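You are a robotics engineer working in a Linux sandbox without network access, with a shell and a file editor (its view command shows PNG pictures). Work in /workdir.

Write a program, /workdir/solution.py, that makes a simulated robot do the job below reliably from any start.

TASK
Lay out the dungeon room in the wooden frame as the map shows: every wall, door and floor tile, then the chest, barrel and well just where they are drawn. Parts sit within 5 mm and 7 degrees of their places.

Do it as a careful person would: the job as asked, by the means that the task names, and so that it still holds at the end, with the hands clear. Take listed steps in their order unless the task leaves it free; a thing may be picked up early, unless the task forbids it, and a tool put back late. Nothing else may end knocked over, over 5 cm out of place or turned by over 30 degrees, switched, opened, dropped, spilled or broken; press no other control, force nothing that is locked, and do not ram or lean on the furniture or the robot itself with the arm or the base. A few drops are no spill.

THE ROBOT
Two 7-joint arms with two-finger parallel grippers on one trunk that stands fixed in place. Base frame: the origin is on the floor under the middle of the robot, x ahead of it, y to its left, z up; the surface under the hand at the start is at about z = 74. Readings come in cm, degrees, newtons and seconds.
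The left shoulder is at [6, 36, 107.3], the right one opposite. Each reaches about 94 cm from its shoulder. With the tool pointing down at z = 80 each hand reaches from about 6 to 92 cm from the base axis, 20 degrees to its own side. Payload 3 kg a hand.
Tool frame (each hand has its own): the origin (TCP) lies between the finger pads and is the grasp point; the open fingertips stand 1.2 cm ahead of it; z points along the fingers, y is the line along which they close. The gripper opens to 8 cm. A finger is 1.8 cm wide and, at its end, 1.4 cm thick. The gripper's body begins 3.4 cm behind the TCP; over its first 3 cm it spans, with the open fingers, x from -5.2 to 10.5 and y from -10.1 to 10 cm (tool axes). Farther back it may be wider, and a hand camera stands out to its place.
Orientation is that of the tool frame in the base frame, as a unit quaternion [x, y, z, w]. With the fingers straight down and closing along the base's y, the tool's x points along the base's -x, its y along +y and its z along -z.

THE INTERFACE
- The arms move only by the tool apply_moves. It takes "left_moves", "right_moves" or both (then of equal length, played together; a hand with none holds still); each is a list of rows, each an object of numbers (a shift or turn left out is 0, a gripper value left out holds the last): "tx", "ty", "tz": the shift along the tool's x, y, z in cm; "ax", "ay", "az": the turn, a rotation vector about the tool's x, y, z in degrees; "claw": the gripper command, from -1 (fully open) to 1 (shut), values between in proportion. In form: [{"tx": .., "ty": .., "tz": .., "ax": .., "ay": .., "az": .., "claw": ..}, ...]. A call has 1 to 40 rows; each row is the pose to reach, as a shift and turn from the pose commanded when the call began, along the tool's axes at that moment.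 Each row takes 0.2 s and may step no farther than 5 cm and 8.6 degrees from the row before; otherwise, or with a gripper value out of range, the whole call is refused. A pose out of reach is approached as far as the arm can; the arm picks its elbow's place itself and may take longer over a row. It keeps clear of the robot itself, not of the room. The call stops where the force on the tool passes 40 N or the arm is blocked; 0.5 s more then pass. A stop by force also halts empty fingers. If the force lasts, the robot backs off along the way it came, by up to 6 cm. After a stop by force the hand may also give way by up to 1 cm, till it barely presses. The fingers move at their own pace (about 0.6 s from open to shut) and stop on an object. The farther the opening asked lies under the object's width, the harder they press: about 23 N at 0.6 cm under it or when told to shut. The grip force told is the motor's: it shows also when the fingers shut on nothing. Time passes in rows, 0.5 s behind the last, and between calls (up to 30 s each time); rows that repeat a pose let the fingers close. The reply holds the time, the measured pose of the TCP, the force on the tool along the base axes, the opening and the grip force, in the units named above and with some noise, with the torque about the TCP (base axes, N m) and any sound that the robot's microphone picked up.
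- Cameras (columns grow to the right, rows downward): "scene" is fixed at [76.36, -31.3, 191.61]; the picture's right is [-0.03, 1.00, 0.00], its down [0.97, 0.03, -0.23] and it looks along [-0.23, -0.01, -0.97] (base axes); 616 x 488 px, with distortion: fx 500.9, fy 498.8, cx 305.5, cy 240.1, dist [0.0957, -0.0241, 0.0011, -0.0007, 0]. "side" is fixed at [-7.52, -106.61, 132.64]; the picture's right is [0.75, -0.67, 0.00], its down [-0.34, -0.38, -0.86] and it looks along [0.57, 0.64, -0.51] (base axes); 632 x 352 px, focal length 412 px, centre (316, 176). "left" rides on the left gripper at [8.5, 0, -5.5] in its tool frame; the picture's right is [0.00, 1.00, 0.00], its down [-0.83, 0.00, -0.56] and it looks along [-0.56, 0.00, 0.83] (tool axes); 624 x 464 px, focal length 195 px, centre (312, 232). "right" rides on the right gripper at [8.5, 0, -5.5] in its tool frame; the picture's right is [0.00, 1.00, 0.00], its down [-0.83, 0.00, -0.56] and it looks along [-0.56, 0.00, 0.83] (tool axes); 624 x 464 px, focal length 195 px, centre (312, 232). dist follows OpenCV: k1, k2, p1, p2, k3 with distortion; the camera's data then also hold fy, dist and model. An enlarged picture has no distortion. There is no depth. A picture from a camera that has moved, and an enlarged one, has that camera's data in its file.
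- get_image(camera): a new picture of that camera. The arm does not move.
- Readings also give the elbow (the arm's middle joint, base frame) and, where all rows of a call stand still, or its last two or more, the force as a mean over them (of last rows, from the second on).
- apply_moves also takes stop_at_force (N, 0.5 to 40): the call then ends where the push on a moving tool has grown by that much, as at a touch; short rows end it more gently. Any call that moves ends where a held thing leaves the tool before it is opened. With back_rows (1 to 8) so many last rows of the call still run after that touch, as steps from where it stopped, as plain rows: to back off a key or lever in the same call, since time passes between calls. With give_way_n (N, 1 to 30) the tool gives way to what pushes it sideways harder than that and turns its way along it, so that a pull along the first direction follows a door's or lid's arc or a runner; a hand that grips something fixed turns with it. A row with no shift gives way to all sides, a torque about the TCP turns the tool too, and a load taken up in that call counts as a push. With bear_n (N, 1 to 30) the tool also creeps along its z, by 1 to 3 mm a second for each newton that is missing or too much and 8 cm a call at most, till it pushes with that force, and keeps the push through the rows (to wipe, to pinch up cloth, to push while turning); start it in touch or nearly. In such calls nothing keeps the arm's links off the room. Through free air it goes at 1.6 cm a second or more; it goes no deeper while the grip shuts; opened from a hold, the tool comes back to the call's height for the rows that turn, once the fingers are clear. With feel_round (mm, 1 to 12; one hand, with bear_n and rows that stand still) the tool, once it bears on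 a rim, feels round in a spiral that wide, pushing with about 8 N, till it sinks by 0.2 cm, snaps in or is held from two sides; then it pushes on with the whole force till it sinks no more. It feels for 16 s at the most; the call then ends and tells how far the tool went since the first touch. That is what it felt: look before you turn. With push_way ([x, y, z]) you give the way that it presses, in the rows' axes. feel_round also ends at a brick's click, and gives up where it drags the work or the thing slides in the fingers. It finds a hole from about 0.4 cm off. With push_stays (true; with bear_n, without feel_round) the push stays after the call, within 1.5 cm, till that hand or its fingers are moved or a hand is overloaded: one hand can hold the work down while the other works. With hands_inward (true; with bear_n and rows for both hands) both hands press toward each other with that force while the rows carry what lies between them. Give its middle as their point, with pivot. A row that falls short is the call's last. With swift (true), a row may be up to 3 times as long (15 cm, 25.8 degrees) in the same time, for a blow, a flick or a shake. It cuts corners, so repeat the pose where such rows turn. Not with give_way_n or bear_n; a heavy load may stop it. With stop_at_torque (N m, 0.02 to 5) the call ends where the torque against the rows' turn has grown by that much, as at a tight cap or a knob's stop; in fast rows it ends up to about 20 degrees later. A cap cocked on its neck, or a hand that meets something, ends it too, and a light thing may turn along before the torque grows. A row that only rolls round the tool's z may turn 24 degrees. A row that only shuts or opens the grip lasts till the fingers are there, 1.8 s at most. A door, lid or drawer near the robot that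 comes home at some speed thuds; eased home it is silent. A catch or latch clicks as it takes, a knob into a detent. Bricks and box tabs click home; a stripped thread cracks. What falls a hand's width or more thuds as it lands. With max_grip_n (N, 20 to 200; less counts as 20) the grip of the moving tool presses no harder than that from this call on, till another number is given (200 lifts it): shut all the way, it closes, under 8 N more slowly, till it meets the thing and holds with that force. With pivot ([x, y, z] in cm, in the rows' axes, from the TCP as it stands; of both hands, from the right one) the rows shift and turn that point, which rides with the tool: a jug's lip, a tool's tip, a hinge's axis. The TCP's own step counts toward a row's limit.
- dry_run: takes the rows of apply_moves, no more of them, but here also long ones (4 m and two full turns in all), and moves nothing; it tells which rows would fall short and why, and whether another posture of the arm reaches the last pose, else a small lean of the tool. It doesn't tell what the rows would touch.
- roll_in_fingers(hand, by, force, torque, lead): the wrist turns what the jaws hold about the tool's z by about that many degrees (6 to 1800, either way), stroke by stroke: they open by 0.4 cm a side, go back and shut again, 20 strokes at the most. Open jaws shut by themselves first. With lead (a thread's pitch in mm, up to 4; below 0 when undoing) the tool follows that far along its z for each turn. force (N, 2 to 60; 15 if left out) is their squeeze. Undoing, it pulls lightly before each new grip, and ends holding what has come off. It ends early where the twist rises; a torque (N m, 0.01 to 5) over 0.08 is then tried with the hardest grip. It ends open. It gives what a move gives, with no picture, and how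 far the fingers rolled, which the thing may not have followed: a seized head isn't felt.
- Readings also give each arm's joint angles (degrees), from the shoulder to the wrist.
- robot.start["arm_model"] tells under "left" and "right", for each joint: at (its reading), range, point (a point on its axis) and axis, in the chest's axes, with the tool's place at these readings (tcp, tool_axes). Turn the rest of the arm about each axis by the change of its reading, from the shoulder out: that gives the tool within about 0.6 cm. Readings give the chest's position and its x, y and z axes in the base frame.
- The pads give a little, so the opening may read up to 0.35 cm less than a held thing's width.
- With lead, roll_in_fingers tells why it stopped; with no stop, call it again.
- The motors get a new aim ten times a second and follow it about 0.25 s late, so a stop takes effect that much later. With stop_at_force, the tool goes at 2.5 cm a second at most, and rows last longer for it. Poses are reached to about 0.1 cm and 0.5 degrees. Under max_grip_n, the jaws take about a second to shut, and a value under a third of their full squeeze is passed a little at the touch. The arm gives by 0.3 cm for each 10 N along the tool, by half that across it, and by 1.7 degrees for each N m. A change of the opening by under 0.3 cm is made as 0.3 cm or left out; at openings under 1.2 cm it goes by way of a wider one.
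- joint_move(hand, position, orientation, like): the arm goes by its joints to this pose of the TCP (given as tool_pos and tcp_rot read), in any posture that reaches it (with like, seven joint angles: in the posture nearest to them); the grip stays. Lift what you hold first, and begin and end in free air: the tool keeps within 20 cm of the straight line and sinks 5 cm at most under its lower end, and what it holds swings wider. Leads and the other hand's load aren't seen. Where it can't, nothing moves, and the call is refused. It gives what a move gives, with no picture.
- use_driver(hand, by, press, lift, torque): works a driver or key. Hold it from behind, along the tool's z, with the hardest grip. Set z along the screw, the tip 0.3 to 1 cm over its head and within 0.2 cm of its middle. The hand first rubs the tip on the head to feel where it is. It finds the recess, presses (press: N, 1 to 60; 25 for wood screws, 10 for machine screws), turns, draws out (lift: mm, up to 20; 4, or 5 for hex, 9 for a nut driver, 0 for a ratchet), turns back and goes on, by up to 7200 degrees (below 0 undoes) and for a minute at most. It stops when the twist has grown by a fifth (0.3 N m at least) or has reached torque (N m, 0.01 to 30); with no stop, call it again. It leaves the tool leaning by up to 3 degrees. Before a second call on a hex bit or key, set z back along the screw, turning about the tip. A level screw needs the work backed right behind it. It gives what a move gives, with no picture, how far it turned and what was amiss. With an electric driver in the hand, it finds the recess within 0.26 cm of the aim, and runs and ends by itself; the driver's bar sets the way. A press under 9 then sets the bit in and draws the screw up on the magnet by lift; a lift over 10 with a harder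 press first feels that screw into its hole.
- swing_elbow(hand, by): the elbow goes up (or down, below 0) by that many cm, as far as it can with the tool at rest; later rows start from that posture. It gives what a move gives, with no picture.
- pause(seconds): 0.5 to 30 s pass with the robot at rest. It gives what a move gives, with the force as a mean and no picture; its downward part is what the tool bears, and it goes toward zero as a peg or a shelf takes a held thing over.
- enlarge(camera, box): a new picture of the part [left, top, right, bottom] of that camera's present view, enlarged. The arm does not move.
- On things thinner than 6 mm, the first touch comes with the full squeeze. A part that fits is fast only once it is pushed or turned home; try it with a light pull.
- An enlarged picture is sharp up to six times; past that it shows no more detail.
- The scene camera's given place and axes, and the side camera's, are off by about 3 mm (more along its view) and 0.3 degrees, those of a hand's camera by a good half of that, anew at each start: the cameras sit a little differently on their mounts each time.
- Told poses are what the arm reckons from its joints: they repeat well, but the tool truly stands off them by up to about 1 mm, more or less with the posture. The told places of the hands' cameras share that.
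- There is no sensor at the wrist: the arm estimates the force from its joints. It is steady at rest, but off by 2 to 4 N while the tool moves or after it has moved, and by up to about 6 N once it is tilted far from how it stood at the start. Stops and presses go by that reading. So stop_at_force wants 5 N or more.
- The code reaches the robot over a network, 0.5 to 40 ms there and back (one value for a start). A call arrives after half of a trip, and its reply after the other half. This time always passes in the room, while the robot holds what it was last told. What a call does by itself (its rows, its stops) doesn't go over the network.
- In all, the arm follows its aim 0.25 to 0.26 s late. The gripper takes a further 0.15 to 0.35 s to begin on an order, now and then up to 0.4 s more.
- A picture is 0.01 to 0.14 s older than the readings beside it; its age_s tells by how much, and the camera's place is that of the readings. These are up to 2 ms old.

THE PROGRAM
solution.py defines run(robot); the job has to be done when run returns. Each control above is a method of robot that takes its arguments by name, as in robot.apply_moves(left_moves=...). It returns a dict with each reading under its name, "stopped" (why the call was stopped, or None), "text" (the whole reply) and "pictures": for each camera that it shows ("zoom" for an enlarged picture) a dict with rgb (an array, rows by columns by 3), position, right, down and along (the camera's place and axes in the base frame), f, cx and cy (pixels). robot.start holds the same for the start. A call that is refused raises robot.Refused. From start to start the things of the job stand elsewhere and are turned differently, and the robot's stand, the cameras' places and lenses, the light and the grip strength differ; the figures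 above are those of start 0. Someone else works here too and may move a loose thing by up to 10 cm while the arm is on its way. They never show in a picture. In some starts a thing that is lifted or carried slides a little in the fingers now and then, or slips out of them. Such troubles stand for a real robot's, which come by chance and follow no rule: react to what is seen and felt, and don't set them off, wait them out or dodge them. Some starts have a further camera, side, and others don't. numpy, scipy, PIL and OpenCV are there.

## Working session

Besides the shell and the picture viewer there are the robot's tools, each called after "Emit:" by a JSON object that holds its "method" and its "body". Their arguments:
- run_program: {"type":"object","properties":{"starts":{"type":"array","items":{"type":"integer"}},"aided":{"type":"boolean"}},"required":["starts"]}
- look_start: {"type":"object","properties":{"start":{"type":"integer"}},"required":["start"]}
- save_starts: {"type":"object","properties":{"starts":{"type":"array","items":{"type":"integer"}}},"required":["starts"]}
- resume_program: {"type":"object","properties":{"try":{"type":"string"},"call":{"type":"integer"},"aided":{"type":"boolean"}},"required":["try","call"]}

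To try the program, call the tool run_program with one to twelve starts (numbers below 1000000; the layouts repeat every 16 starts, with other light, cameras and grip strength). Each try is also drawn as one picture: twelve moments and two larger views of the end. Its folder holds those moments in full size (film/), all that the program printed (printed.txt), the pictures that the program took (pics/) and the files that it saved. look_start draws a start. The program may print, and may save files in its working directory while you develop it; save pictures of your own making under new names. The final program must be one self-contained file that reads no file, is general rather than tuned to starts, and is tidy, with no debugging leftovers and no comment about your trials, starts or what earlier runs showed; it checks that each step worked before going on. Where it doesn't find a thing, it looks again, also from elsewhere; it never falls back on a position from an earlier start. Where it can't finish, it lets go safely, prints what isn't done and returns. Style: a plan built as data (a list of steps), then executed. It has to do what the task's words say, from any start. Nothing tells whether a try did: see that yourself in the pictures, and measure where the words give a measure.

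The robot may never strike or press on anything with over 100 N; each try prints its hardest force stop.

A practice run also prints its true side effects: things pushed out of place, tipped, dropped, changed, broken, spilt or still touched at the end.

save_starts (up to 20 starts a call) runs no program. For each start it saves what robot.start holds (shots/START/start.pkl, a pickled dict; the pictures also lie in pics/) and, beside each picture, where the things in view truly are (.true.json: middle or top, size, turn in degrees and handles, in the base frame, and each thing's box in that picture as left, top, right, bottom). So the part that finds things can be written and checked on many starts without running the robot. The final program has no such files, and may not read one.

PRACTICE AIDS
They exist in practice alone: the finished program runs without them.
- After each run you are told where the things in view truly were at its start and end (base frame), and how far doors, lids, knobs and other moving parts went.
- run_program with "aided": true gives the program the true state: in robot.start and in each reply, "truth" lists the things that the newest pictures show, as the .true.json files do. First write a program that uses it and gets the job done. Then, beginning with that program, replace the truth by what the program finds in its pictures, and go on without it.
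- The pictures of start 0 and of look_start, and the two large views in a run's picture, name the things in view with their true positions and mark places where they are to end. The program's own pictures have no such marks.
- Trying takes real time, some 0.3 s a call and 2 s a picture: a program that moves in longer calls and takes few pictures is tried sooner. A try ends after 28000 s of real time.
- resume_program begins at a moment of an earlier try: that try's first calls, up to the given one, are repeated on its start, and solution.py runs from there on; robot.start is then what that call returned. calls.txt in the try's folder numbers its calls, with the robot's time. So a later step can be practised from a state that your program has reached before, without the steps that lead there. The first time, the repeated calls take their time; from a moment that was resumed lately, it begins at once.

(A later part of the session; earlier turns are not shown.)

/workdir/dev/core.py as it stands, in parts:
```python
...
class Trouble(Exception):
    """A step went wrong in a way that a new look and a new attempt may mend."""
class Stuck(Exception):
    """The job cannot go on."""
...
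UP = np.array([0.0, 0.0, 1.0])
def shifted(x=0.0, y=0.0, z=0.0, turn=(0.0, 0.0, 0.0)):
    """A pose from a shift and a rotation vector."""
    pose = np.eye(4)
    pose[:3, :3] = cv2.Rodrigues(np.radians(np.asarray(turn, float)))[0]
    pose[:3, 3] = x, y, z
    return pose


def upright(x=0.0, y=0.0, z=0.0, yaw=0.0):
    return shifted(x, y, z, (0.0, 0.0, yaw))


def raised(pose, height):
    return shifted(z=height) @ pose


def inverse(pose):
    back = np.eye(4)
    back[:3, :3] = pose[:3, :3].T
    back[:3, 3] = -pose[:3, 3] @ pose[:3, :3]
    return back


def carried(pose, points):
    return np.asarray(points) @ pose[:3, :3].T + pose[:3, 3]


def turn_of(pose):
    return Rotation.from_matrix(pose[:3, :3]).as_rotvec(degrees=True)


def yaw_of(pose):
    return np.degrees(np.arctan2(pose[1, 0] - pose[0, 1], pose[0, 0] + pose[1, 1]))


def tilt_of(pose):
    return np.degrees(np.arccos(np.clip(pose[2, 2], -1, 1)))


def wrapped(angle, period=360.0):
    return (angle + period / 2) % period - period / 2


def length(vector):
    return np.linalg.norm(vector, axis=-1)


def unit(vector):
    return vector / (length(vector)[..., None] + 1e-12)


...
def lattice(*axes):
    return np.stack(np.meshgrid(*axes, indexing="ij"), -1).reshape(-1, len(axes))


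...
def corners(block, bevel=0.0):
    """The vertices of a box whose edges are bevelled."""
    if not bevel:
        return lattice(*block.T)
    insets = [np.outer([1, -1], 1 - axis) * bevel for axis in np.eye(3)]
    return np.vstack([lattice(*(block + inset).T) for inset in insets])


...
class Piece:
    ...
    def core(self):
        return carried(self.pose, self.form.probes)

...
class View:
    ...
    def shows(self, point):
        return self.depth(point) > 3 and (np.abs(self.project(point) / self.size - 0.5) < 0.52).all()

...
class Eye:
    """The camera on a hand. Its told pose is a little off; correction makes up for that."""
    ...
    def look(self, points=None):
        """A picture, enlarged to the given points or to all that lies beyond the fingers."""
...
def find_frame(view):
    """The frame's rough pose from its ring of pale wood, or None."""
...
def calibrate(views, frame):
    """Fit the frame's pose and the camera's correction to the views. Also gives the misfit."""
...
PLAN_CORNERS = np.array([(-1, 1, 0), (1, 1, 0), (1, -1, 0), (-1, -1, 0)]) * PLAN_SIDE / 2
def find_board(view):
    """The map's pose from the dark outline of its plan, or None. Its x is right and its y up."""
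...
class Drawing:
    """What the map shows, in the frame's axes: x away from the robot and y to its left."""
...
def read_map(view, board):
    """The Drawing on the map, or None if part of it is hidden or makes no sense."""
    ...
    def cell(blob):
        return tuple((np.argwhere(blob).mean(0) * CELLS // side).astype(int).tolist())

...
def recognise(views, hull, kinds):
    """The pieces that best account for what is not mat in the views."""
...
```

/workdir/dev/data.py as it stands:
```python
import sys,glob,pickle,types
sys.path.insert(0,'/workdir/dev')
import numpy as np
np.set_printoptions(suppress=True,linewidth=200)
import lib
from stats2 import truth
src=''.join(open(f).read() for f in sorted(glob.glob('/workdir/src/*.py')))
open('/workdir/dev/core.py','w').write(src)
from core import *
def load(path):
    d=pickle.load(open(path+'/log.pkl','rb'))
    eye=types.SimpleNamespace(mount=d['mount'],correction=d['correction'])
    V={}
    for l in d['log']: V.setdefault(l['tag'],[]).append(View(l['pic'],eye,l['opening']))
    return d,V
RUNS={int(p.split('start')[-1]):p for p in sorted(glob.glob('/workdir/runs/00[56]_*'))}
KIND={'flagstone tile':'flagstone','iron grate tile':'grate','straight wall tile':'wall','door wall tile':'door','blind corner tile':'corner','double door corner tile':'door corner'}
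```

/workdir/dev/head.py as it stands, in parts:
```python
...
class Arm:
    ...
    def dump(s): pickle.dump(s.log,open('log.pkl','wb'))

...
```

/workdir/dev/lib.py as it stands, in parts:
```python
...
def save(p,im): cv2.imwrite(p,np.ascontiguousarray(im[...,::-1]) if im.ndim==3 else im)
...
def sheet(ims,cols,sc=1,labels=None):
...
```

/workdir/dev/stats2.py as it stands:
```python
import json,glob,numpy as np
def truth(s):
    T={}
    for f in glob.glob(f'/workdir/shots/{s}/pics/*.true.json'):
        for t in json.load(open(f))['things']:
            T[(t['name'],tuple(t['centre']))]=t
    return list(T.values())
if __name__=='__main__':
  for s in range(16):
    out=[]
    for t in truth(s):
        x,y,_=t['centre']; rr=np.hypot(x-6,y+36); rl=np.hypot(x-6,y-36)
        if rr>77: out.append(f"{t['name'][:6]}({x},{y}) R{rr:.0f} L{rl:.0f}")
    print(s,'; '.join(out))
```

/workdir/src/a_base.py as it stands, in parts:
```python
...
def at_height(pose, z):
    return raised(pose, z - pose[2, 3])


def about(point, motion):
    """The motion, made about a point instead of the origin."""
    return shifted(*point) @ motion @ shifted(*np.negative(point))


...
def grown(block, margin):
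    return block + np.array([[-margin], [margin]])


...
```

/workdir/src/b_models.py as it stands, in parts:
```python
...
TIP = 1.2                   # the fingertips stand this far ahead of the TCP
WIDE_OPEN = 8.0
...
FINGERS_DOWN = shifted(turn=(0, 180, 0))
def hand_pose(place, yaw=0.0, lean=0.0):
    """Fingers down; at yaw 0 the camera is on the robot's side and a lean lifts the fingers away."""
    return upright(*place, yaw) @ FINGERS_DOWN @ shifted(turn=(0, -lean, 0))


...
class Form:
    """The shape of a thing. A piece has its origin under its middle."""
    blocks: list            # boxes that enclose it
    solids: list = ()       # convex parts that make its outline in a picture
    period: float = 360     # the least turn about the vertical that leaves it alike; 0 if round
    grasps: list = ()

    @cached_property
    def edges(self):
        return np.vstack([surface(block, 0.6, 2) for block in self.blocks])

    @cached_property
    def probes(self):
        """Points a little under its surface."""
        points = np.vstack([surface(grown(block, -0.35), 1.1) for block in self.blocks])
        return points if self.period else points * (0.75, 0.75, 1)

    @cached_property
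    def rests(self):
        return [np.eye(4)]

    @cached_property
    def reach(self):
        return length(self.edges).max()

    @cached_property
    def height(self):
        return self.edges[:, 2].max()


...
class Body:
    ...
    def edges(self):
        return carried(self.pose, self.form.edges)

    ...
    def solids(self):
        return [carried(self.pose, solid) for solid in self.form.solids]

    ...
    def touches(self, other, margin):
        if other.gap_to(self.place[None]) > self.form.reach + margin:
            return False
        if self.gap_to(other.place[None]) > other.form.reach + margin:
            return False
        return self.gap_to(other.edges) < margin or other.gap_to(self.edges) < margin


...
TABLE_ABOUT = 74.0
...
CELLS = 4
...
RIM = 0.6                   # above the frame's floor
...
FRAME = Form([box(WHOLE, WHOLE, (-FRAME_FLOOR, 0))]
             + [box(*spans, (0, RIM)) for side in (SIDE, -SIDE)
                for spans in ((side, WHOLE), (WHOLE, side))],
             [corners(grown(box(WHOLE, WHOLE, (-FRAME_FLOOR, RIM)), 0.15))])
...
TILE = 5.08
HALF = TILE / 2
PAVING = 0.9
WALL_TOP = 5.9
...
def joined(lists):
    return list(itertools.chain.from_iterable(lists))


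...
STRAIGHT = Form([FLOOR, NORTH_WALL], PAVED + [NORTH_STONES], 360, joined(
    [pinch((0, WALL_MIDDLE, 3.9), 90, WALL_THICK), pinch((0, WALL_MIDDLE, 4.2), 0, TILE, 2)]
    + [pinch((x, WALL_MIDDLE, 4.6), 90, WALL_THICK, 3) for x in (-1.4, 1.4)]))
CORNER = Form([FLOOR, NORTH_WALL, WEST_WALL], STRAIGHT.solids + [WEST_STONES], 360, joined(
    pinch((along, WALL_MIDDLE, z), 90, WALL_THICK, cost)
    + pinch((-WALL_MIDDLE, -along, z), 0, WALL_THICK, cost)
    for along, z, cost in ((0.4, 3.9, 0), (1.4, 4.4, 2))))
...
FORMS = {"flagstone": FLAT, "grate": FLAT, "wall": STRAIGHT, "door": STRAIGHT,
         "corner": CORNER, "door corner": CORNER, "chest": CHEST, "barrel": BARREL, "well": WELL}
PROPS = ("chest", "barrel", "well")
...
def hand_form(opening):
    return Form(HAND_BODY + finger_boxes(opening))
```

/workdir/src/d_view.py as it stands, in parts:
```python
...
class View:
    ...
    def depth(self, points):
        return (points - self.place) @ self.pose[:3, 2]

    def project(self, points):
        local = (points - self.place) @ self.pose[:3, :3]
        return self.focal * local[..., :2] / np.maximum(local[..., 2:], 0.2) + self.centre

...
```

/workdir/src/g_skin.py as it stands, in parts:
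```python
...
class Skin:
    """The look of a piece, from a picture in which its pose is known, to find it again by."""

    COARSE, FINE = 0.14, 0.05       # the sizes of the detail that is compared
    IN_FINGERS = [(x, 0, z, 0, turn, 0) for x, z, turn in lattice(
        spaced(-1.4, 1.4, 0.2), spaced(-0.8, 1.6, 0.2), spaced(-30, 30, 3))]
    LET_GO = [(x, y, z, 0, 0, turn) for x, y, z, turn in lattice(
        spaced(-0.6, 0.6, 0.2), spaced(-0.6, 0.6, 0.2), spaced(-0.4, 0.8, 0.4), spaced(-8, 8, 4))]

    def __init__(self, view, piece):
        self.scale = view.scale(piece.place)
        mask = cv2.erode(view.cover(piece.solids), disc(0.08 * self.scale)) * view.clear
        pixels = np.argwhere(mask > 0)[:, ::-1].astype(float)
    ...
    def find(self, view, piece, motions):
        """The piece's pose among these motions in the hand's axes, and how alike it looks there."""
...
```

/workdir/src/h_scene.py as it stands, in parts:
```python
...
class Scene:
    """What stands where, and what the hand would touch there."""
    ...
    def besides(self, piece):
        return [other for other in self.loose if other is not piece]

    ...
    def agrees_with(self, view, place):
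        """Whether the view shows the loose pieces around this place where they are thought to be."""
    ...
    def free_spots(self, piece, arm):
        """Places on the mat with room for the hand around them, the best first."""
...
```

```bash
cd /workdir && cat > src/c_arm.py <<'E'

# ---------------------------------------------------------------------------- the arm

class Arm:
    """Moves one hand to poses in the base frame."""

    SPAN = (17.0, 71.1)                 # how near to the shoulder and how far the wrist can be
    WRIST_BACK, WRIST_ASIDE = 20.7, 8.8
    ROLL_MIDDLE, ROLL_RANGE = 45.0, 153.0

    def __init__(self, robot, hand):
        self.robot, self.hand = robot, hand
        chest = np.array(robot.start["chest position"])
        self.shoulder = chest + robot.start["arm_model"][hand]["point"][1]
        self.note(robot.start)

    def note(self, reply):
        self.pose = np.eye(4)
        self.pose[:3, :3] = Rotation.from_quat(reply[self.hand + "_tcp_rot"]).as_matrix()
        self.pose[:3, 3] = reply[self.hand + "_tool_pos"]
        self.opening = reply[self.hand + "_opening"]
        self.elbow = reply[self.hand + "_elbow"]
        return reply.get("stopped")

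    def bearing(self, place):
        return np.degrees(np.arctan2(place[1] - self.shoulder[1], place[0] - self.shoulder[0]))

    def around(self, radius, bearing, z):
        """The point at this distance and bearing from the shoulder."""
        return carried(upright(*self.shoulder[:2], z, bearing), (radius, 0.0, 0.0))

    def yaw(self, pose):
        """The hand's yaw, counted the way that the last joint can wind to it."""
        middle = self.bearing(pose[:3, 3]) + self.ROLL_MIDDLE
        return middle + wrapped(yaw_of(pose @ FINGERS_DOWN) - middle)

    def angles(self, pose):
        """The hand's lean as a level rotation vector, and its yaw."""
        yaw = self.yaw(pose)
        return np.r_[turn_of(pose @ FINGERS_DOWN @ upright(yaw=-yaw))[:2], yaw]

    def wrist(self, pose):
        back = carried(pose, (0.0, 0.0, -self.WRIST_BACK))
        inward = self.shoulder - back
        return back + self.WRIST_ASIDE * unit(inward - pose[:3, 2] * (inward @ pose[:3, 2]))

    def leeway(self, pose):
        """Roughly how many cm the pose lies within the arm's reach."""
        span = length(self.wrist(pose) - self.shoulder)
        roll = self.yaw(pose) - self.bearing(pose[:3, 3]) - self.ROLL_MIDDLE
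        return min(span - self.SPAN[0], self.SPAN[1] - span, (self.ROLL_RANGE - abs(roll)) / 5)

    def path(self, start, goals, step=4.5, turn=7.8):
        """For each goal the poses on the straight way to it, at most so far apart."""
        legs = []
        for goal in goals:
            first, last = self.angles(start), self.angles(goal)
            shift = goal[:3, 3] - start[:3, 3]
            count = int(np.ceil(max(length(shift) / step, length(last - first) / turn, 1)))
            legs.append([])
            for part in np.arange(1, count + 1) / count:
                lean_x, lean_y, yaw = first + (last - first) * part
                leaning = shifted(*(start[:3, 3] + shift * part), (lean_x, lean_y, 0.0))
                legs[-1].append(leaning @ upright(yaw=yaw) @ FINGERS_DOWN)
            start = goal
        return legs

    def rows(self, poses, opening=None):
        rows = []
        for pose in poses:
            step = inverse(self.pose) @ pose
            values = np.r_[step[:3, 3], turn_of(step)].tolist()
            rows.append(dict(zip(("tx", "ty", "tz", "ax", "ay", "az"), values)))
            if opening is not None:
                rows[-1]["claw"] = float(np.clip(1 - 2 * opening / WIDE_OPEN, -1, 1))
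        return {self.hand + "_moves": rows}

    def reaches(self, *goals):
        """Whether the robot itself expects to get through these poses."""
        poses = joined(self.path(self.pose, goals, 25.0, 45.0))
        return "short" not in self.robot.dry_run(**self.rows(poses))["text"]

    def move(self, *goals, opening=None, step=4.5, **options):
        """Go through the goals, resting briefly at each. Returns why it stopped early, or None."""
        poses = joined(leg + leg[-1:] for leg in self.path(self.pose, goals, step))
        for first in range(0, len(poses), 40):
            batch = poses[first:first + 40]
            stopped = self.note(self.robot.apply_moves(**self.rows(batch, opening), **options))
            miss = inverse(batch[-1]) @ self.pose
            if stopped:
                return stopped
            if length(miss[:3, 3]) > 0.5 or length(turn_of(miss)) > 2.5:
                return "the hand fell short"
        return None

    def grip(self, opening):
        return self.note(self.robot.apply_moves(**self.rows([self.pose], opening)))

    def square_elbow(self):
        """Bring the elbow back over the arm's line if it has wandered to one side."""
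        across = unit(np.cross(self.wrist(self.pose) - self.shoulder, UP))
        if abs((self.elbow - self.shoulder) @ across) > 7.0:
            self.note(self.robot.swing_elbow(hand=self.hand, by=15))

E
cat > src/i_moves.py <<'E'


# ---------------------------------------------------------------------------- choosing moves

HEADROOM = 1.3              # between what travels and what it passes


@dataclass
class Way:
    """The poses through which a piece is brought down; it is let go at the last."""
    poses: list
    cost: float = 0.0
    most_tilt: float = 62.0     # of the hand

    def hands(self, grasp_pose):
        return [pose @ grasp_pose for pose in self.poses]


@dataclass
class Move:
    piece: Body
    grasp: Grasp
    way: Way
    blockers: list


def hand_tilt(pose):
    return 180 - tilt_of(pose)


def hands(poses, opening):
    return [Body(hand_form(round(opening, 1)), pose) for pose in poses]


class Planner:
    """Finds grasps and routes that are in reach and touch nothing."""

    def __init__(self, scene, arm):
        self.scene, self.arm = scene, arm

    def backed_off(self, hand):
        """The pose from which the hand looks at a piece before it comes straight in."""
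        rise = max(self.scene.table + WALL_TOP + HEADROOM + 1.8 - hand[2, 3], 3.0)
        return hand @ shifted(z=-min(rise / -hand[2, 2], 10.0))

    def blockers_of_taking(self, piece, grasp):
        hand = piece.pose @ grasp.pose
        if hands([hand], grasp.opening)[0].touches(piece, 0.15):
            return None
        poses = joined(self.arm.path(hand, [self.backed_off(hand)], 3.0)) + [hand, raised(hand, 2.5)]
        return self.scene.blockers(hands(poses, grasp.opening), ignore=piece)

    def blockers_of_putting(self, piece, grasp_pose, opening, way):
        poses = way.hands(grasp_pose)
        if min(map(self.arm.leeway, poses)) < 0:
            return None
        return self.scene.blockers(hands(poses + [raised(poses[-1], 2.0)], opening), ignore=piece)

    def strain(self, hand):
        """How awkward a pose is for the arm."""
        leeway = self.arm.leeway(hand)
        return np.inf if leeway < 0 else hand_tilt(hand) / 10 + max(1 - leeway / 5, 0)

    def options(self, pieces, ways):
        """Every grasp of every piece with every way, as far as they are in reach, the best first."""
        options = []
        for piece in pieces:
            detour = length(piece.place - ways[0].poses[-1][:3, 3]) / 25
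            for grasp in piece.form.grasps:
                taking = piece.pose @ grasp.pose
                cost = detour + grasp.cost + self.strain(taking)
                for way in ways if np.isfinite(cost) and hand_tilt(taking) < 62 else ():
                    putting = way.poses[-1] @ grasp.pose
                    if hand_tilt(putting) < way.most_tilt:
                        turn = abs(self.arm.yaw(putting) - self.arm.yaw(taking)) / 400
                        options.append((cost + way.cost + self.strain(putting) + turn, piece, grasp, way))
        options.sort(key=lambda option: option[0])
        return [option for option in options if np.isfinite(option[0])]

    def best_move(self, pieces, ways):
        """The easiest way to bring one of the pieces down one of the ways, or None."""
        best, least = None, np.inf
        taking = lru_cache(None)(self.blockers_of_taking)
        reached = lru_cache(None)(lambda piece, grasp: self.arm.reaches(
            self.backed_off(piece.pose @ grasp.pose), piece.pose @ grasp.pose))
        for cost, piece, grasp, way in self.options(pieces, ways):
            if cost >= least:
                break
            first = taking(piece, grasp)
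            if first is None or cost + 6 * len(first) >= least:
                continue
            second = self.blockers_of_putting(piece, grasp.pose, grasp.opening, way)
            if second is None:
                continue
            blockers = list(dict.fromkeys(first + second))
            if cost + 6 * len(blockers) < least and reached(piece, grasp):
                best, least = Move(piece, grasp, way, blockers), cost + 6 * len(blockers)
        return best

    def ways_aside(self, piece):
        """Ways to stand the piece upright on a free spot of the mat."""
        return [Way([upright(*spot + rise * UP, yaw) for rise in (HEADROOM + 0.5, 0.5, 0.0)], rank / 2)
                for rank, spot in enumerate(self.scene.free_spots(piece, self.arm))
                for yaw in range(0, piece.form.period or 60, 30)]

    def route(self, goal, opening, load=None):
        """Goals that lead up, across and down to the goal; the load rides with the hand."""
        def bodies(poses):
            riding = [Body(load.form, pose @ inverse(start) @ load.pose) for pose in poses if load]
            return hands(poses, opening) + riding

        def drawn_back(pose, by):
            return shifted(x=-np.clip(pose[0, 3] - 50, 0, by)) @ pose

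        start = self.arm.pose
        level = max(start[2, 3], goal[2, 3])
        for rise, back in sorted(lattice((0, 1, 2, 3.5, 5, 6.5, 8, 11, 15), (0, 8, 16, 26)).tolist(),
                                 key=lambda option: option[0] + option[1] / 2):
            first, last = at_height(start, level + rise), at_height(goal, level + rise)
            across = [drawn_back(first, back), drawn_back(last, back), last] if back else [last]
            poses = joined(self.arm.path(first, across, 2.0, 8.0))
            if min(map(self.arm.leeway, poses)) < -0.5:
                continue
            inner = [pose for pose in poses if min(length(pose[:3, 3] - end[:3, 3])
                                                   for end in (first, last)) > 4.0]
            if (self.scene.blockers(bodies(poses), 0.35) == []
                    and self.scene.blockers(bodies(inner), HEADROOM) == []):
                return [first, *across, goal]
        return None
E
cat > src/j_plan.py <<'E'


# ---------------------------------------------------------------------------- the plan

PITCH = TILE + 0.02         # tiles are laid edge to edge about the middle of the frame
FINGER_ROOM = 2.2           # the last floor tile is set down this far out, then pushed home


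@dataclass
class KeepInReach:
    """Move a prop if the finished walls would stand in the way of taking it."""
    kind: str


@dataclass
class Lay:
    """Put a piece of this kind at (x, y, z, yaw) of the frame, sliding it in from the entry."""
    kind: str
    place: tuple
    entry: tuple = (0.0, 0.0)


@dataclass
class Push:
    """Push the tile laid last by (x, y) of the frame."""
    kind: str
    shift: tuple


def tile_at(drawing, row, column):
    """The step that lays the tile of one cell."""
    middle = np.array([row, column]) - (CELLS - 1) / 2
    outward = np.where(np.abs(middle) > CELLS / 2 - 1, np.sign(middle), 0)
    door = (row, column) in drawing.doors
    facing = np.degrees(np.arctan2(outward[1], outward[0]))
    if outward.all():
        kind, yaw = "door corner" if door else "corner", facing - 135
    elif outward.any():
        kind, yaw = "door" if door else "wall", facing - 90
    else:
        kind, yaw = "grate" if (row, column) in drawing.grates else "flagstone", 0.0
    return Lay(kind, (*middle * PITCH, 0.0, yaw), tuple(0.45 * np.sign(middle)))


def build_plan(drawing):
    """Floor first, while the fingers still fit beside it; then sides, corners and props."""
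    floor = [tile_at(drawing, *cell) for cell in ((2, 2), (2, 1), (1, 2), (1, 1))]
    sides = [(3, 1), (3, 2), (2, 0), (1, 0), (2, 3), (1, 3), (0, 1), (0, 2)]
    corner_cells = [(3, 0), (3, 3), (0, 0), (0, 3)]
    floor[-1].place = tuple(np.subtract(floor[-1].place, (0, FINGER_ROOM, 0, 0)))
    return [*floor, Push(floor[-1].kind, (0.0, FINGER_ROOM)),
            *(KeepInReach(kind) for kind in PROPS),
            *(tile_at(drawing, *cell) for cell in sides + corner_cells),
            *(Lay(kind, (*drawing.props[kind][:2], PAVING, drawing.props[kind][2])) for kind in PROPS)]


def ways_in(step, scene):
    """The ways to bring a piece to its place in the frame."""
    form = FORMS[step.kind]
    entry = shifted(*scene.frame.pose[:3, :2] @ step.entry)
    top = max(body.edges[:, 2].max() for body in [scene.frame, *scene.laid]) + HEADROOM + 0.3

    def tipped(pose, rise, angle):
        return raised(pose, rise) @ about((0, -HALF, 0), shifted(turn=(angle, 0, 0)))

    ways = []
    for turn in range(0, 360, form.period or 90):
        place = scene.frame.pose @ upright(*step.place) @ upright(yaw=turn)
        if form is STRAIGHT:
            # Tipped inward, its floor meets the tiles inside while its wall still clears the rim.
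            ends = [(tipped(place, 0.5, max(angle, 5)), tipped(place, 0, angle), angle / 4)
                    for angle in (0, 2.5, 5, 8)]
        else:
            ends = [(raised(place, RIM + 0.3 if form is CORNER else 0.3), place, 0.0)]
        for low, last, cost in ends:
            ways.append(Way([entry @ at_height(low, top), entry @ low, low, last], cost, 24.0))
    return ways
E
cat > src/k_job.py <<'E'


# ---------------------------------------------------------------------------- doing it

@dataclass
class Hold:
    """A piece in the fingers."""
    piece: Body
    grasp: Grasp
    hand: np.ndarray        # the hand's pose in the piece's axes, as last seen
    skin: Skin


def is_near(pose, goal, sideways, upward, turn):
    miss = pose[:3, 3] - goal[:3, 3]
    return (length(miss[:2]) < sideways and abs(miss[2]) < upward
            and length(turn_of(inverse(goal) @ pose)) < turn)


class Job:
    """Executes the steps of the plan."""

    ATTEMPTS = 6
    LOOKOUTS = [(48, -36), (50, -22), (48, -50), (56, -36)]
    # Where the hand looks over the mat from: radius and bearing from the shoulder, turn and lean.
    SURVEY = [(38, 48, 0, 0), (38, 0, 0, 0), (38, -50, 0, 0), (64, -36, 0, 0), (62, 0, 0, 0),
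              (64, 30, 0, 0), (74, 35, 180, -18), (74, 17, 180, -18), (74, -20, 180, -18),
              (74, -38, 180, -18)]

    def __init__(self, robot):
        self.robot = robot
        self.arm = Arm(robot, "right")
        self.eye = Eye(robot, self.arm)
        self.scene = self.planner = self.hold = self.last_skin = None
        self.room = []
        self.stale = True

    # ---- moving

    def move(self, *goals, **options):
        stopped = self.arm.move(*goals, **options)
        self.feel()
        if stopped:
            raise Trouble(stopped)

    def feel(self):
        """Keep the held piece with the hand, and notice when it is gone."""
        if self.hold:
            self.hold.piece.pose = self.arm.pose @ inverse(self.hold.hand)
            if self.arm.opening < self.hold.grasp.width - 0.65:
                kind, self.hold = self.hold.piece.kind, None
                raise Trouble(f"the {kind} slipped out of the fingers")

    def go(self, goal, opening=None):
        load = self.hold and self.hold.piece
        goals = self.planner.route(goal, max(self.arm.opening, opening or 0), load)
        if goals is None:
            raise Trouble("there is no free way for the hand")
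        self.move(*goals, opening=opening, step=2.8 if load else 4.5)
        self.arm.square_elbow()

    def look_from(self, poses, points=None):
        """A view from the first of these poses that the hand can get to, or None."""
        for pose in poses:
            if self.arm.leeway(pose) > 0 and self.planner.route(pose, WIDE_OPEN):
                self.go(pose, WIDE_OPEN)
                return self.eye.look(points)
        return None

    # ---- looking

    def orient(self):
        """Find and measure the frame and the map. Returns what the map shows."""
        other = Arm(self.robot, "left")
        other.move(hand_pose((32, min(other.pose[1, 3], 20), 112)), hand_pose((30, 34, 112)))
        for x, y in self.LOOKOUTS:
            self.move(hand_pose((x, y, TABLE_ABOUT + 28)))
            views = [self.eye.look()]
            frame = find_frame(views[0])
            if frame is not None:
                break
        else:
            raise Stuck("the frame was not found")
        rim = carried(frame, grown(FRAME.blocks[0], 0.8)[:, None] * ((1, 1, 1), (1, -1, 1))).reshape(-1, 3)
        for yaw, x, lean in ((-90, 0, 0), (0, -4, -28), (0, 0, 0), (90, 0, 0), (180, 0, 0)):
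            self.move(frame @ hand_pose((x, 0, 14), yaw, lean))
            self.arm.square_elbow()
            views.append(self.eye.look(rim))
        for x, y, z in ((-5, 6, 29), (-9, 0, 27), (-7, 14, 27), (-7, -8, 30)):
            self.move(frame @ hand_pose((x, y, z), 0, 40))
            views.append(self.eye.look())
            frame, self.eye.correction, misfit = calibrate(views, frame)
            board = find_board(views[-1])
            if board is None or misfit > 0.6:
                continue
            view = self.eye.look(carried(board, PLAN_CORNERS * 1.15))
            board = find_board(view)
            drawing = None if board is None else read_map(view, board)
            if drawing:
                self.scene = Scene(frame, board)
                self.planner = Planner(self.scene, self.arm)
                return drawing
        raise Stuck("the map could not be read")

    def survey(self, shift=0):
        """Look over the whole mat, and again at each piece whose kind does not show."""
        arm, scene = self.arm, self.scene
        views = [self.look_from([hand_pose(arm.around(radius - back, bearing + shift, scene.table + z),
                                           bearing + shift + turn, lean)
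                                 for back, z in ((0, 26), (4, 30))])
                 for radius, bearing, turn, lean in self.SURVEY]
        views = [view for view in views if view]
        for attempt in range(3):
            scene.recognise(views)
            unsure = [piece for piece in scene.loose if piece.kind is None]
            if not unsure or attempt == 2:
                break
            views += filter(None, [self.look_from(self.viewpoints(piece)[attempt:]) for piece in unsure])
        self.stale = False

    def viewpoints(self, piece):
        """Poses of the hand from which a face of the piece's wall shows."""
        return [piece.pose @ upright(yaw=yaw) @ hand_pose((x, 0, 13), 0, lean)
                for x, lean in ((-1, 0), (2, -15), (-6, 20), (7, -35)) for yaw in (90, -90, 60, -120)]

    def watch(self):
        """See how the held piece lies in the fingers now."""
        piece = self.hold.piece
        view = self.eye.look(carried(piece.pose, corners(grown(piece.form.bounds, 1.0))))
        pose, likeness = self.hold.skin.find(view, piece, Skin.IN_FINGERS)
        if likeness < Skin.ALIKE:
            raise Trouble(f"the {piece.kind} has shifted out of sight in the fingers")
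        piece.pose, self.hold.hand = pose, inverse(pose) @ self.arm.pose

    def find_again(self, piece, skin):
        """See where a piece that was let go lies now."""
        view = self.eye.look(carried(piece.pose, corners(grown(piece.form.bounds, 1.0))))
        pose, likeness = skin.find(view, piece, Skin.LET_GO)
        if likeness < Skin.ALIKE:
            raise Trouble(f"the {piece.kind} is not where it was left")
        piece.pose = pose

    # ---- handling

    def close_on(self, piece, grasp):
        self.arm.grip(0)
        if not -0.45 < self.arm.opening - grasp.width < 0.35:
            self.arm.grip(grasp.opening)
            self.arm.move(self.planner.backed_off(self.arm.pose))
            raise Trouble(f"the fingers did not close on the {piece.kind}")

    def take(self, piece, grasp):
        scene = self.scene
        self.go(self.planner.backed_off(piece.pose @ grasp.pose), grasp.opening)
        view = self.eye.look()
        if scene.fit(piece, [view]) < 0.55 or not scene.agrees_with(view, piece.place):
            raise Trouble(f"things by the {piece.kind} are not where they were seen")
        hand = piece.pose @ grasp.pose
        self.move(self.planner.backed_off(hand), hand, stop_at_force=10)
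        self.close_on(piece, grasp)
        view = self.eye.look(carried(piece.pose, corners(grown(piece.form.bounds, 1.0))))
        scene.fit(piece, [view], (0.3, 0.15, 0.1), 0.1)
        self.hold = Hold(piece, grasp, inverse(piece.pose) @ self.arm.pose, Skin(view, piece))
        scene.loose.remove(piece)
        self.move(raised(self.arm.pose, HEADROOM + 0.5), step=1.0)

    def seat(self, way):
        """Bring the held piece down the way. Returns whether it sits where it should."""
        hold = self.hold
        self.go(way.hands(hold.hand)[0])
        self.watch()
        if self.planner.blockers_of_putting(hold.piece, hold.hand, hold.grasp.opening, way) != []:
            raise Trouble(f"the {hold.piece.kind} has turned too far in the fingers")
        *upper, last = way.hands(hold.hand)
        stopped = (self.arm.move(*upper[:2], stop_at_force=10)
                   or self.arm.move(*upper[1:], step=0.25, stop_at_force=10)
                   or self.arm.move(raised(last, -0.08), step=0.15, stop_at_force=8))
        self.feel()
        self.watch()
        return is_near(hold.piece.pose, way.poses[-1], 0.3, 0.22, 4.0)

    def put(self, way):
        """Set the held piece down, let it go and see that it stays."""
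        for _ in range(4):
            if self.seat(way):
                break
            self.move(raised(self.arm.pose, 1.0), step=0.5)
        else:
            raise Trouble(f"the {self.hold.piece.kind} does not go down")
        hold, self.hold = self.hold, None
        self.arm.grip(hold.grasp.width + 0.8)
        self.last_skin = hold.skin
        self.find_again(hold.piece, hold.skin)
        self.move(at_height(self.arm.pose, way.hands(hold.hand)[0][2, 3] + 1.5), step=1.5)
        return hold.piece

    def cleared_move(self, pieces, ways_of, depth=0):
        """The best move, with whatever is in its way set aside first; None if there is none."""
        for _ in range(5):
            move = self.planner.best_move(pieces, ways_of())
            if move is None or not move.blockers:
                return move
            self.set_aside(move.blockers[0], depth + 1)
        raise Trouble("too much is in the way")

    def set_aside(self, piece, depth=0):
        move = depth < 3 and self.cleared_move([piece], lambda: self.planner.ways_aside(piece), depth)
        if not move:
            raise Trouble(f"the {piece.kind} cannot be taken where it lies")
        self.take(piece, move.grasp)
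        self.scene.loose.append(self.put(move.way))

    def pieces(self, kind):
        pieces = [piece for piece in self.scene.loose if piece.kind == kind]
        if not pieces:
            raise Trouble(f"no {kind} was found")
        return pieces

    # ---- the steps

    def lay(self, step):
        pieces = self.pieces(step.kind)
        move = self.cleared_move(pieces, lambda: ways_in(step, self.scene))
        if move is None:
            self.set_aside(max(pieces, key=lambda piece: self.arm.leeway(hand_pose(piece.place))))
            move = self.cleared_move(pieces, lambda: ways_in(step, self.scene))
        if move is None:
            raise Trouble(f"the hand has no room to put the {step.kind} in")
        self.take(move.piece, move.grasp)
        self.scene.laid.append(self.put(move.way))

    def push(self, step):
        scene, tile = self.scene, self.scene.laid[-1]
        shift = scene.frame.pose[:3, :2] @ step.shift
        goal = shifted(*shift) @ tile.pose
        tips = tile.place - unit(shift) * (HALF + 0.9) + (0.25 + TIP) * UP
        yaw = np.degrees(np.arctan2(shift[1], shift[0]))
        for turn in (0, 180):
            start = hand_pose(tips - 0.5 * unit(shift), yaw + turn)
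            end = hand_pose(tips + shift, yaw + turn)
            blockers = scene.blockers(hands([start], 1.5))
            if blockers is not None and self.arm.leeway(start) > 0:
                break
        for piece in blockers:
            self.set_aside(piece)
        self.go(raised(start, 4.0), 1.5)
        self.move(start, stop_at_force=10)
        self.move(end, step=0.25, stop_at_force=10)
        self.move(start, raised(start, 4.0), step=1.0)
        tile.pose = goal
        self.find_again(tile, self.last_skin)

    def keep_in_reach(self, step):
        prop = self.pieces(step.kind)[0]
        finished = Scene(self.scene.frame.pose, self.scene.board.pose)
        finished.laid = self.room
        planner = Planner(finished, self.arm)
        if not planner.best_move([prop], planner.ways_aside(prop)):
            self.set_aside(prop)

    def recover(self):
        """Get rid of what the hand holds, and rise clear of everything."""
        if self.hold:
            piece = self.hold.piece
            self.move(raised(self.arm.pose, 2.0))
            for way in self.planner.ways_aside(piece):
                if self.planner.blockers_of_putting(piece, self.hold.hand, self.hold.grasp.opening,
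                                                    way) == []:
                    self.put(way)
                    break
        self.arm.move(at_height(self.arm.pose, max(self.arm.pose[2, 3], self.scene.table + 13)))

    def execute(self, step):
        action = {Lay: self.lay, Push: self.push, KeepInReach: self.keep_in_reach}[type(step)]
        for attempt in range(self.ATTEMPTS):
            try:
                if self.stale:
                    self.recover()
                    self.survey((0, 0, 5, -5)[attempt % 4])
                return action(step)
            except Trouble as trouble:
                print(f"{step.kind}: {trouble}")
                self.stale = True
        raise Stuck(f"the {step.kind} could not be put in place")


def run(robot):
    job = Job(robot)
    plan = []
    try:
        plan = build_plan(job.orient())
        job.room = [Body(FORMS[step.kind], job.scene.frame.pose @ upright(*step.place))
                    for step in plan if isinstance(step, Lay) and step.kind not in PROPS]
        while plan:
            job.execute(plan[0])
            plan.pop(0)
        print("The room is laid out.")
    except (Stuck, Trouble, robot.Refused) as reason:
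        print(f"Stopped: {reason}. Not done:", ", ".join(step.kind for step in plan) or "everything")
    job.arm.move(raised(job.arm.pose, 8), hand_pose((45, -36, 102)))
E
python - <<'E'
s=open('/workdir/src/b_models.py').read()
s=s.replace('''    @cached_property
    def height(self):
        return self.edges[:, 2].max()
''','''    @cached_property
    def bounds(self):
        return np.array([self.edges.min(0), self.edges.max(0)])
''')
open('/workdir/src/b_models.py','w').write(s)
s=open('/workdir/src/g_skin.py').read()
s=s.replace('''    IN_FINGERS =''','''    ALIKE = 0.2
    IN_FINGERS =''')
open('/workdir/src/g_skin.py','w').write(s)
E
cat > dev/wrap.py <<'E'


# ---- development logging (not part of the final program)
import pickle, time, traceback
np.set_printoptions(suppress=True, linewidth=200, precision=2)
_out=open('log.txt','w'); _log=[]; _S={'n':0,'clock':0}
def P(*a): print(f"[{_S['clock']:.0f} p{_S['n']}]",*a,file=_out,flush=True)
def _p(T): return np.r_[T[:3,3],turn_of(T)].round(2)
def _wrap(cls,name,after=None,before=None):
    f=getattr(cls,name)
    def g(*a,**k):
        if before: before(*a,**k)
        t=time.time(); r=f(*a,**k)
        if after: after(r,time.time()-t,*a,**k)
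        return r
    setattr(cls,name,g)
def _note(r,t,arm,reply):
    _S['clock']=reply.get('clock',0); _S['reply']=reply
    if r: P('  STOP',r,arm.pose[:3,3],reply.get(arm.hand+'_ft_force'),arm.opening,reply.get(arm.hand+'_joint angles'))
    if 'sound' in reply.get('text','') or 'thud' in reply.get('text',''): P('  SOUND',[l for l in reply['text'].split('\n') if 'sound' in l or 'thud' in l])
_wrap(Arm,'note',_note)
def _look(v,t,eye,*a):
    v.n=_S['n']; _S['n']+=1
    _log.append(dict(tag='view',n=v.n,opening=v.opening,pic=dict(rgb=cv2.imencode('.png',v.rgb.astype(np.uint8))[1],f=v.focal,cx=v.centre[0]+.5,cy=v.centre[1]+.5,right=v.told[:3,0],down=v.told[:3,1],along=v.told[:3,2],position=v.told[:3,3])))
_wrap(Eye,'look',_look)
def _mv(r,t,arm,*g,**k):
    if r=='the hand fell short': P('  SHORT',_p(g[-1]),_p(arm.pose),_S['reply'].get(arm.hand+'_joint angles'),_S['reply']['text'][:200])
_wrap(Arm,'move',_mv)
_wrap(Arm,'grip',lambda r,t,arm,o:P('  grip',round(o,2),'->',arm.opening,_S['reply'].get(arm.hand+'_finger_force'),_S['reply'].get(arm.hand+'_ft_force')))
_wrap(Arm,'reaches',lambda r,t,arm,*g:r or P('  dry run refuses',g[-1][:3,3],arm.angles(g[-1]),round(arm.leeway(g[-1]),1)))
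def _rec(r,t,sc,views):
    P(f'recognise {t:.0f}s',len(sc.loose),[(p.kind,*np.r_[p.place[:2],yaw_of(p.pose),tilt_of(p.pose)].round(1).tolist()) for p in sc.loose])
    _log.append(dict(tag='survey',views=[v.n for v in views],laid=[(p.kind,p.pose) for p in sc.laid],loose=[(p.kind,p.pose) for p in sc.loose]))
_wrap(Scene,'recognise',_rec)
def _fit(r,t,sc,p,views,*o):
    if len(views)==1 and o[:1]!=((0.25,0.15),):
        d=inverse(_S['was'])@p.pose; P(f'  fit {r:.2f} moved',_p(d)); _log.append(dict(tag='fit',view=views[0].n,kind=p.kind,was=_S['was'],pose=p.pose,loose=[(q.kind,q.pose) for q in sc.besides(p)],laid=[(q.kind,q.pose) for q in sc.laid]))
_wrap(Scene,'fit',_fit,lambda sc,p,*a:_S.update(was=p.pose))
_wrap(Skin,'__init__',lambda r,t,s,v,p:setattr(s,'ref',(v.n,p.pose)))
def _find(r,t,s,v,p,m,*a,**k):
    P(f'  skin {r[1]:.2f} {t:.1f}s in hand axes',_p(inverse(v.hand)@r[0]@inverse(p.pose)@v.hand),'at',_p(inverse(_S['job'].scene.frame.pose)@r[0]))
    _log.append(dict(tag='skin',ref=s.ref,view=v.n,kind=p.kind,was=p.pose,pose=r[0],like=r[1],held=m is Skin.IN_FINGERS))
_wrap(Skin,'find',_find)
def _bm(m,t,pl,pieces,ways,*a,**k):
    P(f' move {t:.1f}s',m and (m.piece.kind,m.piece.place[:2].round(1),'hand',pl.arm.angles(m.piece.pose@m.grasp.pose).round(),'->',m.way.poses[-1][:2,3].round(1),pl.arm.angles(m.way.poses[-1]@m.grasp.pose).round(),'w',m.grasp.width,'c',m.grasp.cost,m.way.cost,[b.kind for b in m.blockers]))
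_wrap(Planner,'best_move',_bm)
_wrap(Job,'seat',lambda r,t,j,way,*a:P('  seat',r,_p(inverse(way.poses[-1])@j.hold.piece.pose),_S['reply'].get('right_ft_force')))
_wrap(Job,'execute',None,lambda j,s:(_S.update(job=j),P('STEP',s.__class__.__name__,s.kind,np.round(getattr(s,'place',0),1))))
_ti=Trouble.__init__
def _tinit(self,*a): _ti(self,*a); P('TROUBLE',*a)
Trouble.__init__=_tinit
_run=run
def run(robot):
    t=time.time()
    try: _run(robot)
    except Exception: P(traceback.format_exc()); raise
    finally:
        j=_S.get('job'); P('real time',round(time.time()-t))
        if j: pickle.dump(dict(log=_log,mount=j.eye.mount,correction=j.eye.correction,frame=j.scene.frame.pose,board=j.scene.board.pose),open('log.pkl','wb'))
E
cat > dev/mk.sh <<'E'
#!/bin/sh
cd /workdir; cat src/*.py dev/wrap.py > solution.py; cat src/*.py > dev/core.py; python -c "import ast;ast.parse(open('solution.py').read())"; wc -l dev/core.py
E
chmod +x dev/mk.sh; dev/mk.sh
cat > dev/t10.py <<'E'
from data import *
import time
class FakeArm(Arm):
    def __init__(s): s.shoulder=np.array([6,-36,107.3]); s.pose=hand_pose((55,-36,100)); s.opening=8; s.hand='right'
    def reaches(s,*g): return True
D=Drawing({(0, 2), (3, 3), (2, 0)},{(2, 1)},{'chest':(2.6,2.6,90),'barrel':(-2.58,2.58,0),'well':(-2.58,-2.58,0)})
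class Sim(Job):
    def __init__(s,sc):
        s.arm=FakeArm(); s.scene=sc; s.planner=Planner(sc,s.arm); s.hold=None; s.stale=False; s.notes=[]
    def move(s,*g,**k): s.arm.pose=g[-1]; s.hold and setattr(s.hold.piece,'pose',g[-1]@inverse(s.hold.hand))
    def go(s,goal,opening=None):
        r=s.planner.route(goal,max(s.arm.opening,opening or 0),s.hold and s.hold.piece)
        if r is None: raise Stuck('no route')
        if len(r)>3: s.notes.append('detour')
        s.move(goal); s.arm.opening=opening or s.arm.opening
    def take(s,p,g):
        h=p.pose@g.pose; s.go(s.planner.backed_off(h),g.opening); s.move(h); s.hold=Hold(p,g,g.pose,None); s.scene.loose.remove(p); s.move(raised(h,HEADROOM+.5))
        if hand_tilt(h)>1 or g.cost: s.notes.append(f'{p.kind}{p.place[:2].round()} lean {hand_tilt(h):.0f} c{g.cost}')
    def put(s,way):
        H=way.hands(s.hold.hand); s.go(H[0]); s.move(H[-1]); p=s.hold.piece; s.hold=None; s.move(raised(H[0],1.5))
        if way.most_tilt>30: s.notes.append(f'ASIDE {p.kind} {p.place[:2].round()}')
        elif way.cost: s.notes.append(f'tip {way.cost*4}'); p.pose=upright(*p.place[:2],s.scene.frame.place[2],yaw_of(p.pose))
        return p
    def find_again(s,*a): pass
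    last_skin=None
if __name__=='__main__':
  for st in (map(int,sys.argv[1:]) if sys.argv[1:] else RUNS):
    d,V=load(RUNS[st]); sc=Scene(d['frame'],d['board']); sc.recognise(V['survey']+V['map']+V['first'])
    for T in truth(st):
        p=min(sc.loose,key=lambda p:length(p.place[:2]-T['centre'][:2]))
        if p.kind!=KIND[T['name']]: print('  kind',p.kind,'true',KIND[T['name']],T['centre']); p.kind=KIND[T['name']]; p.form=FORMS[p.kind]; p.pose=upright(*T['centre'][:2],sc.table,T['yaw'])
    j=Sim(sc); plan=build_plan(D); t=time.time()
    j.room = [Body(FORMS[step.kind], sc.frame.pose @ upright(*step.place)) for step in plan if isinstance(step, Lay) and step.kind not in PROPS]
    try:
        for step in plan: {Lay:j.lay,Push:j.push,KeepInReach:j.keep_in_reach}[type(step)](step)
    except (Trouble,Stuck) as e: j.notes.append(f'FAIL {step} {e}')
    print(st,round(time.time()-t),j.notes)
E
python dev/t10.py
```

```text
1588 dev/core.py
  kind None true wall [38.5, -25.6, 76.9]
13 4 ["FAIL Lay(kind='flagstone', place=(np.float64(-2.55), np.float64(-4.75), np.float64(0.0), np.float64(0.0)), entry=(np.float64(-0.45), np.float64(-0.45))) the flagstone cannot be taken where it lies"]
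  kind None true wall [39.3, -33.3, 76.9]
  kind corner true wall [90.4, -6.3, 76.9]
  kind None true door [29.3, -58.2, 76.9]
6 4 ["FAIL KeepInReach(kind='barrel') the barrel cannot be taken where it lies"]
  kind None true wall [41.7, -37.6, 76.9]
0 12 []
10 5 ['flagstone[45. -6.] lean 0 c3', "FAIL KeepInReach(kind='well') the well cannot be taken where it lies"]
  kind None true wall [86.9, 1.9, 76.9]
  kind None true door [39.8, -5.2, 76.9]
12 10 ['detour', 'wall[87.  2.] lean 45 c3', 'ASIDE wall [70. -8.]', 'chest[ 52. -21.] lean 0 c0.5']
14 9 ['wall[ 75. -60.] lean 0 c2', 'corner[80. 13.] lean 45 c0', 'ASIDE corner [65.  1.]']
  kind None true wall [38.4, -74.9, 76.9]
2 12 ['flagstone[ 75. -80.] lean 15 c1', 'wall[82. -0.] lean 30 c2', 'ASIDE wall [63.  5.]']
  kind None true wall [37.1, -30.7, 76.9]
  kind None true door [64.4, -87.3, 76.9]
8 13 ['detour', 'tip 2.5', 'tip 2.5', 'wall[75. -6.] lean 0 c2', 'corner[ 88. -66.] lean 45 c2', 'ASIDE corner [ 67. -63.]', 'chest[ 52. -21.] lean 15 c0.0', 'ASIDE chest [ 48. -14.]']
```

```bash
cd /workdir && wc -l src/*.py && python - <<'E'
import sys; sys.path.insert(0,'/workdir/dev')
from data import *
ims=[]
for s,idx in ((10,(3,8,9)),(6,(3,5,6))):
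    d,V=load(RUNS[s])
    for i in idx:
        v=V['survey'][i]; im=(v.rgb*1.3).clip(0,255).astype(np.uint8)
        S=carried(d['board'],MAP.solids[0]); px=v.project(S)
        for a in range(8):
            for b in range(a):
                if (v.depth(S[[a,b]])>1).all() and (abs(a-b)==4 or (a//4==b//4 and abs(a-b) in(1,3))): cv2.line(im,tuple(px[a].round().astype(int).tolist()),tuple(px[b].round().astype(int).tolist()),(255,0,0),1)
        ims.append(im)
lib.save('dev/a.png',lib.sheet(ims,3,.9))
E
ls shots/10/pics shots/6/pics | grep png
```

```text
  135 src/a_base.py
  180 src/b_models.py
  104 src/c_arm.py
  154 src/d_view.py
  161 src/e_frame.py
  185 src/f_sight.py
   88 src/g_skin.py
   75 src/h_scene.py
  129 src/i_moves.py
   77 src/j_plan.py
  300 src/k_job.py
 1588 total
000_left.png
000_right.png
000_scene.png
000_side.png
000_left.png
000_right.png
000_scene.png
000_side.png
```

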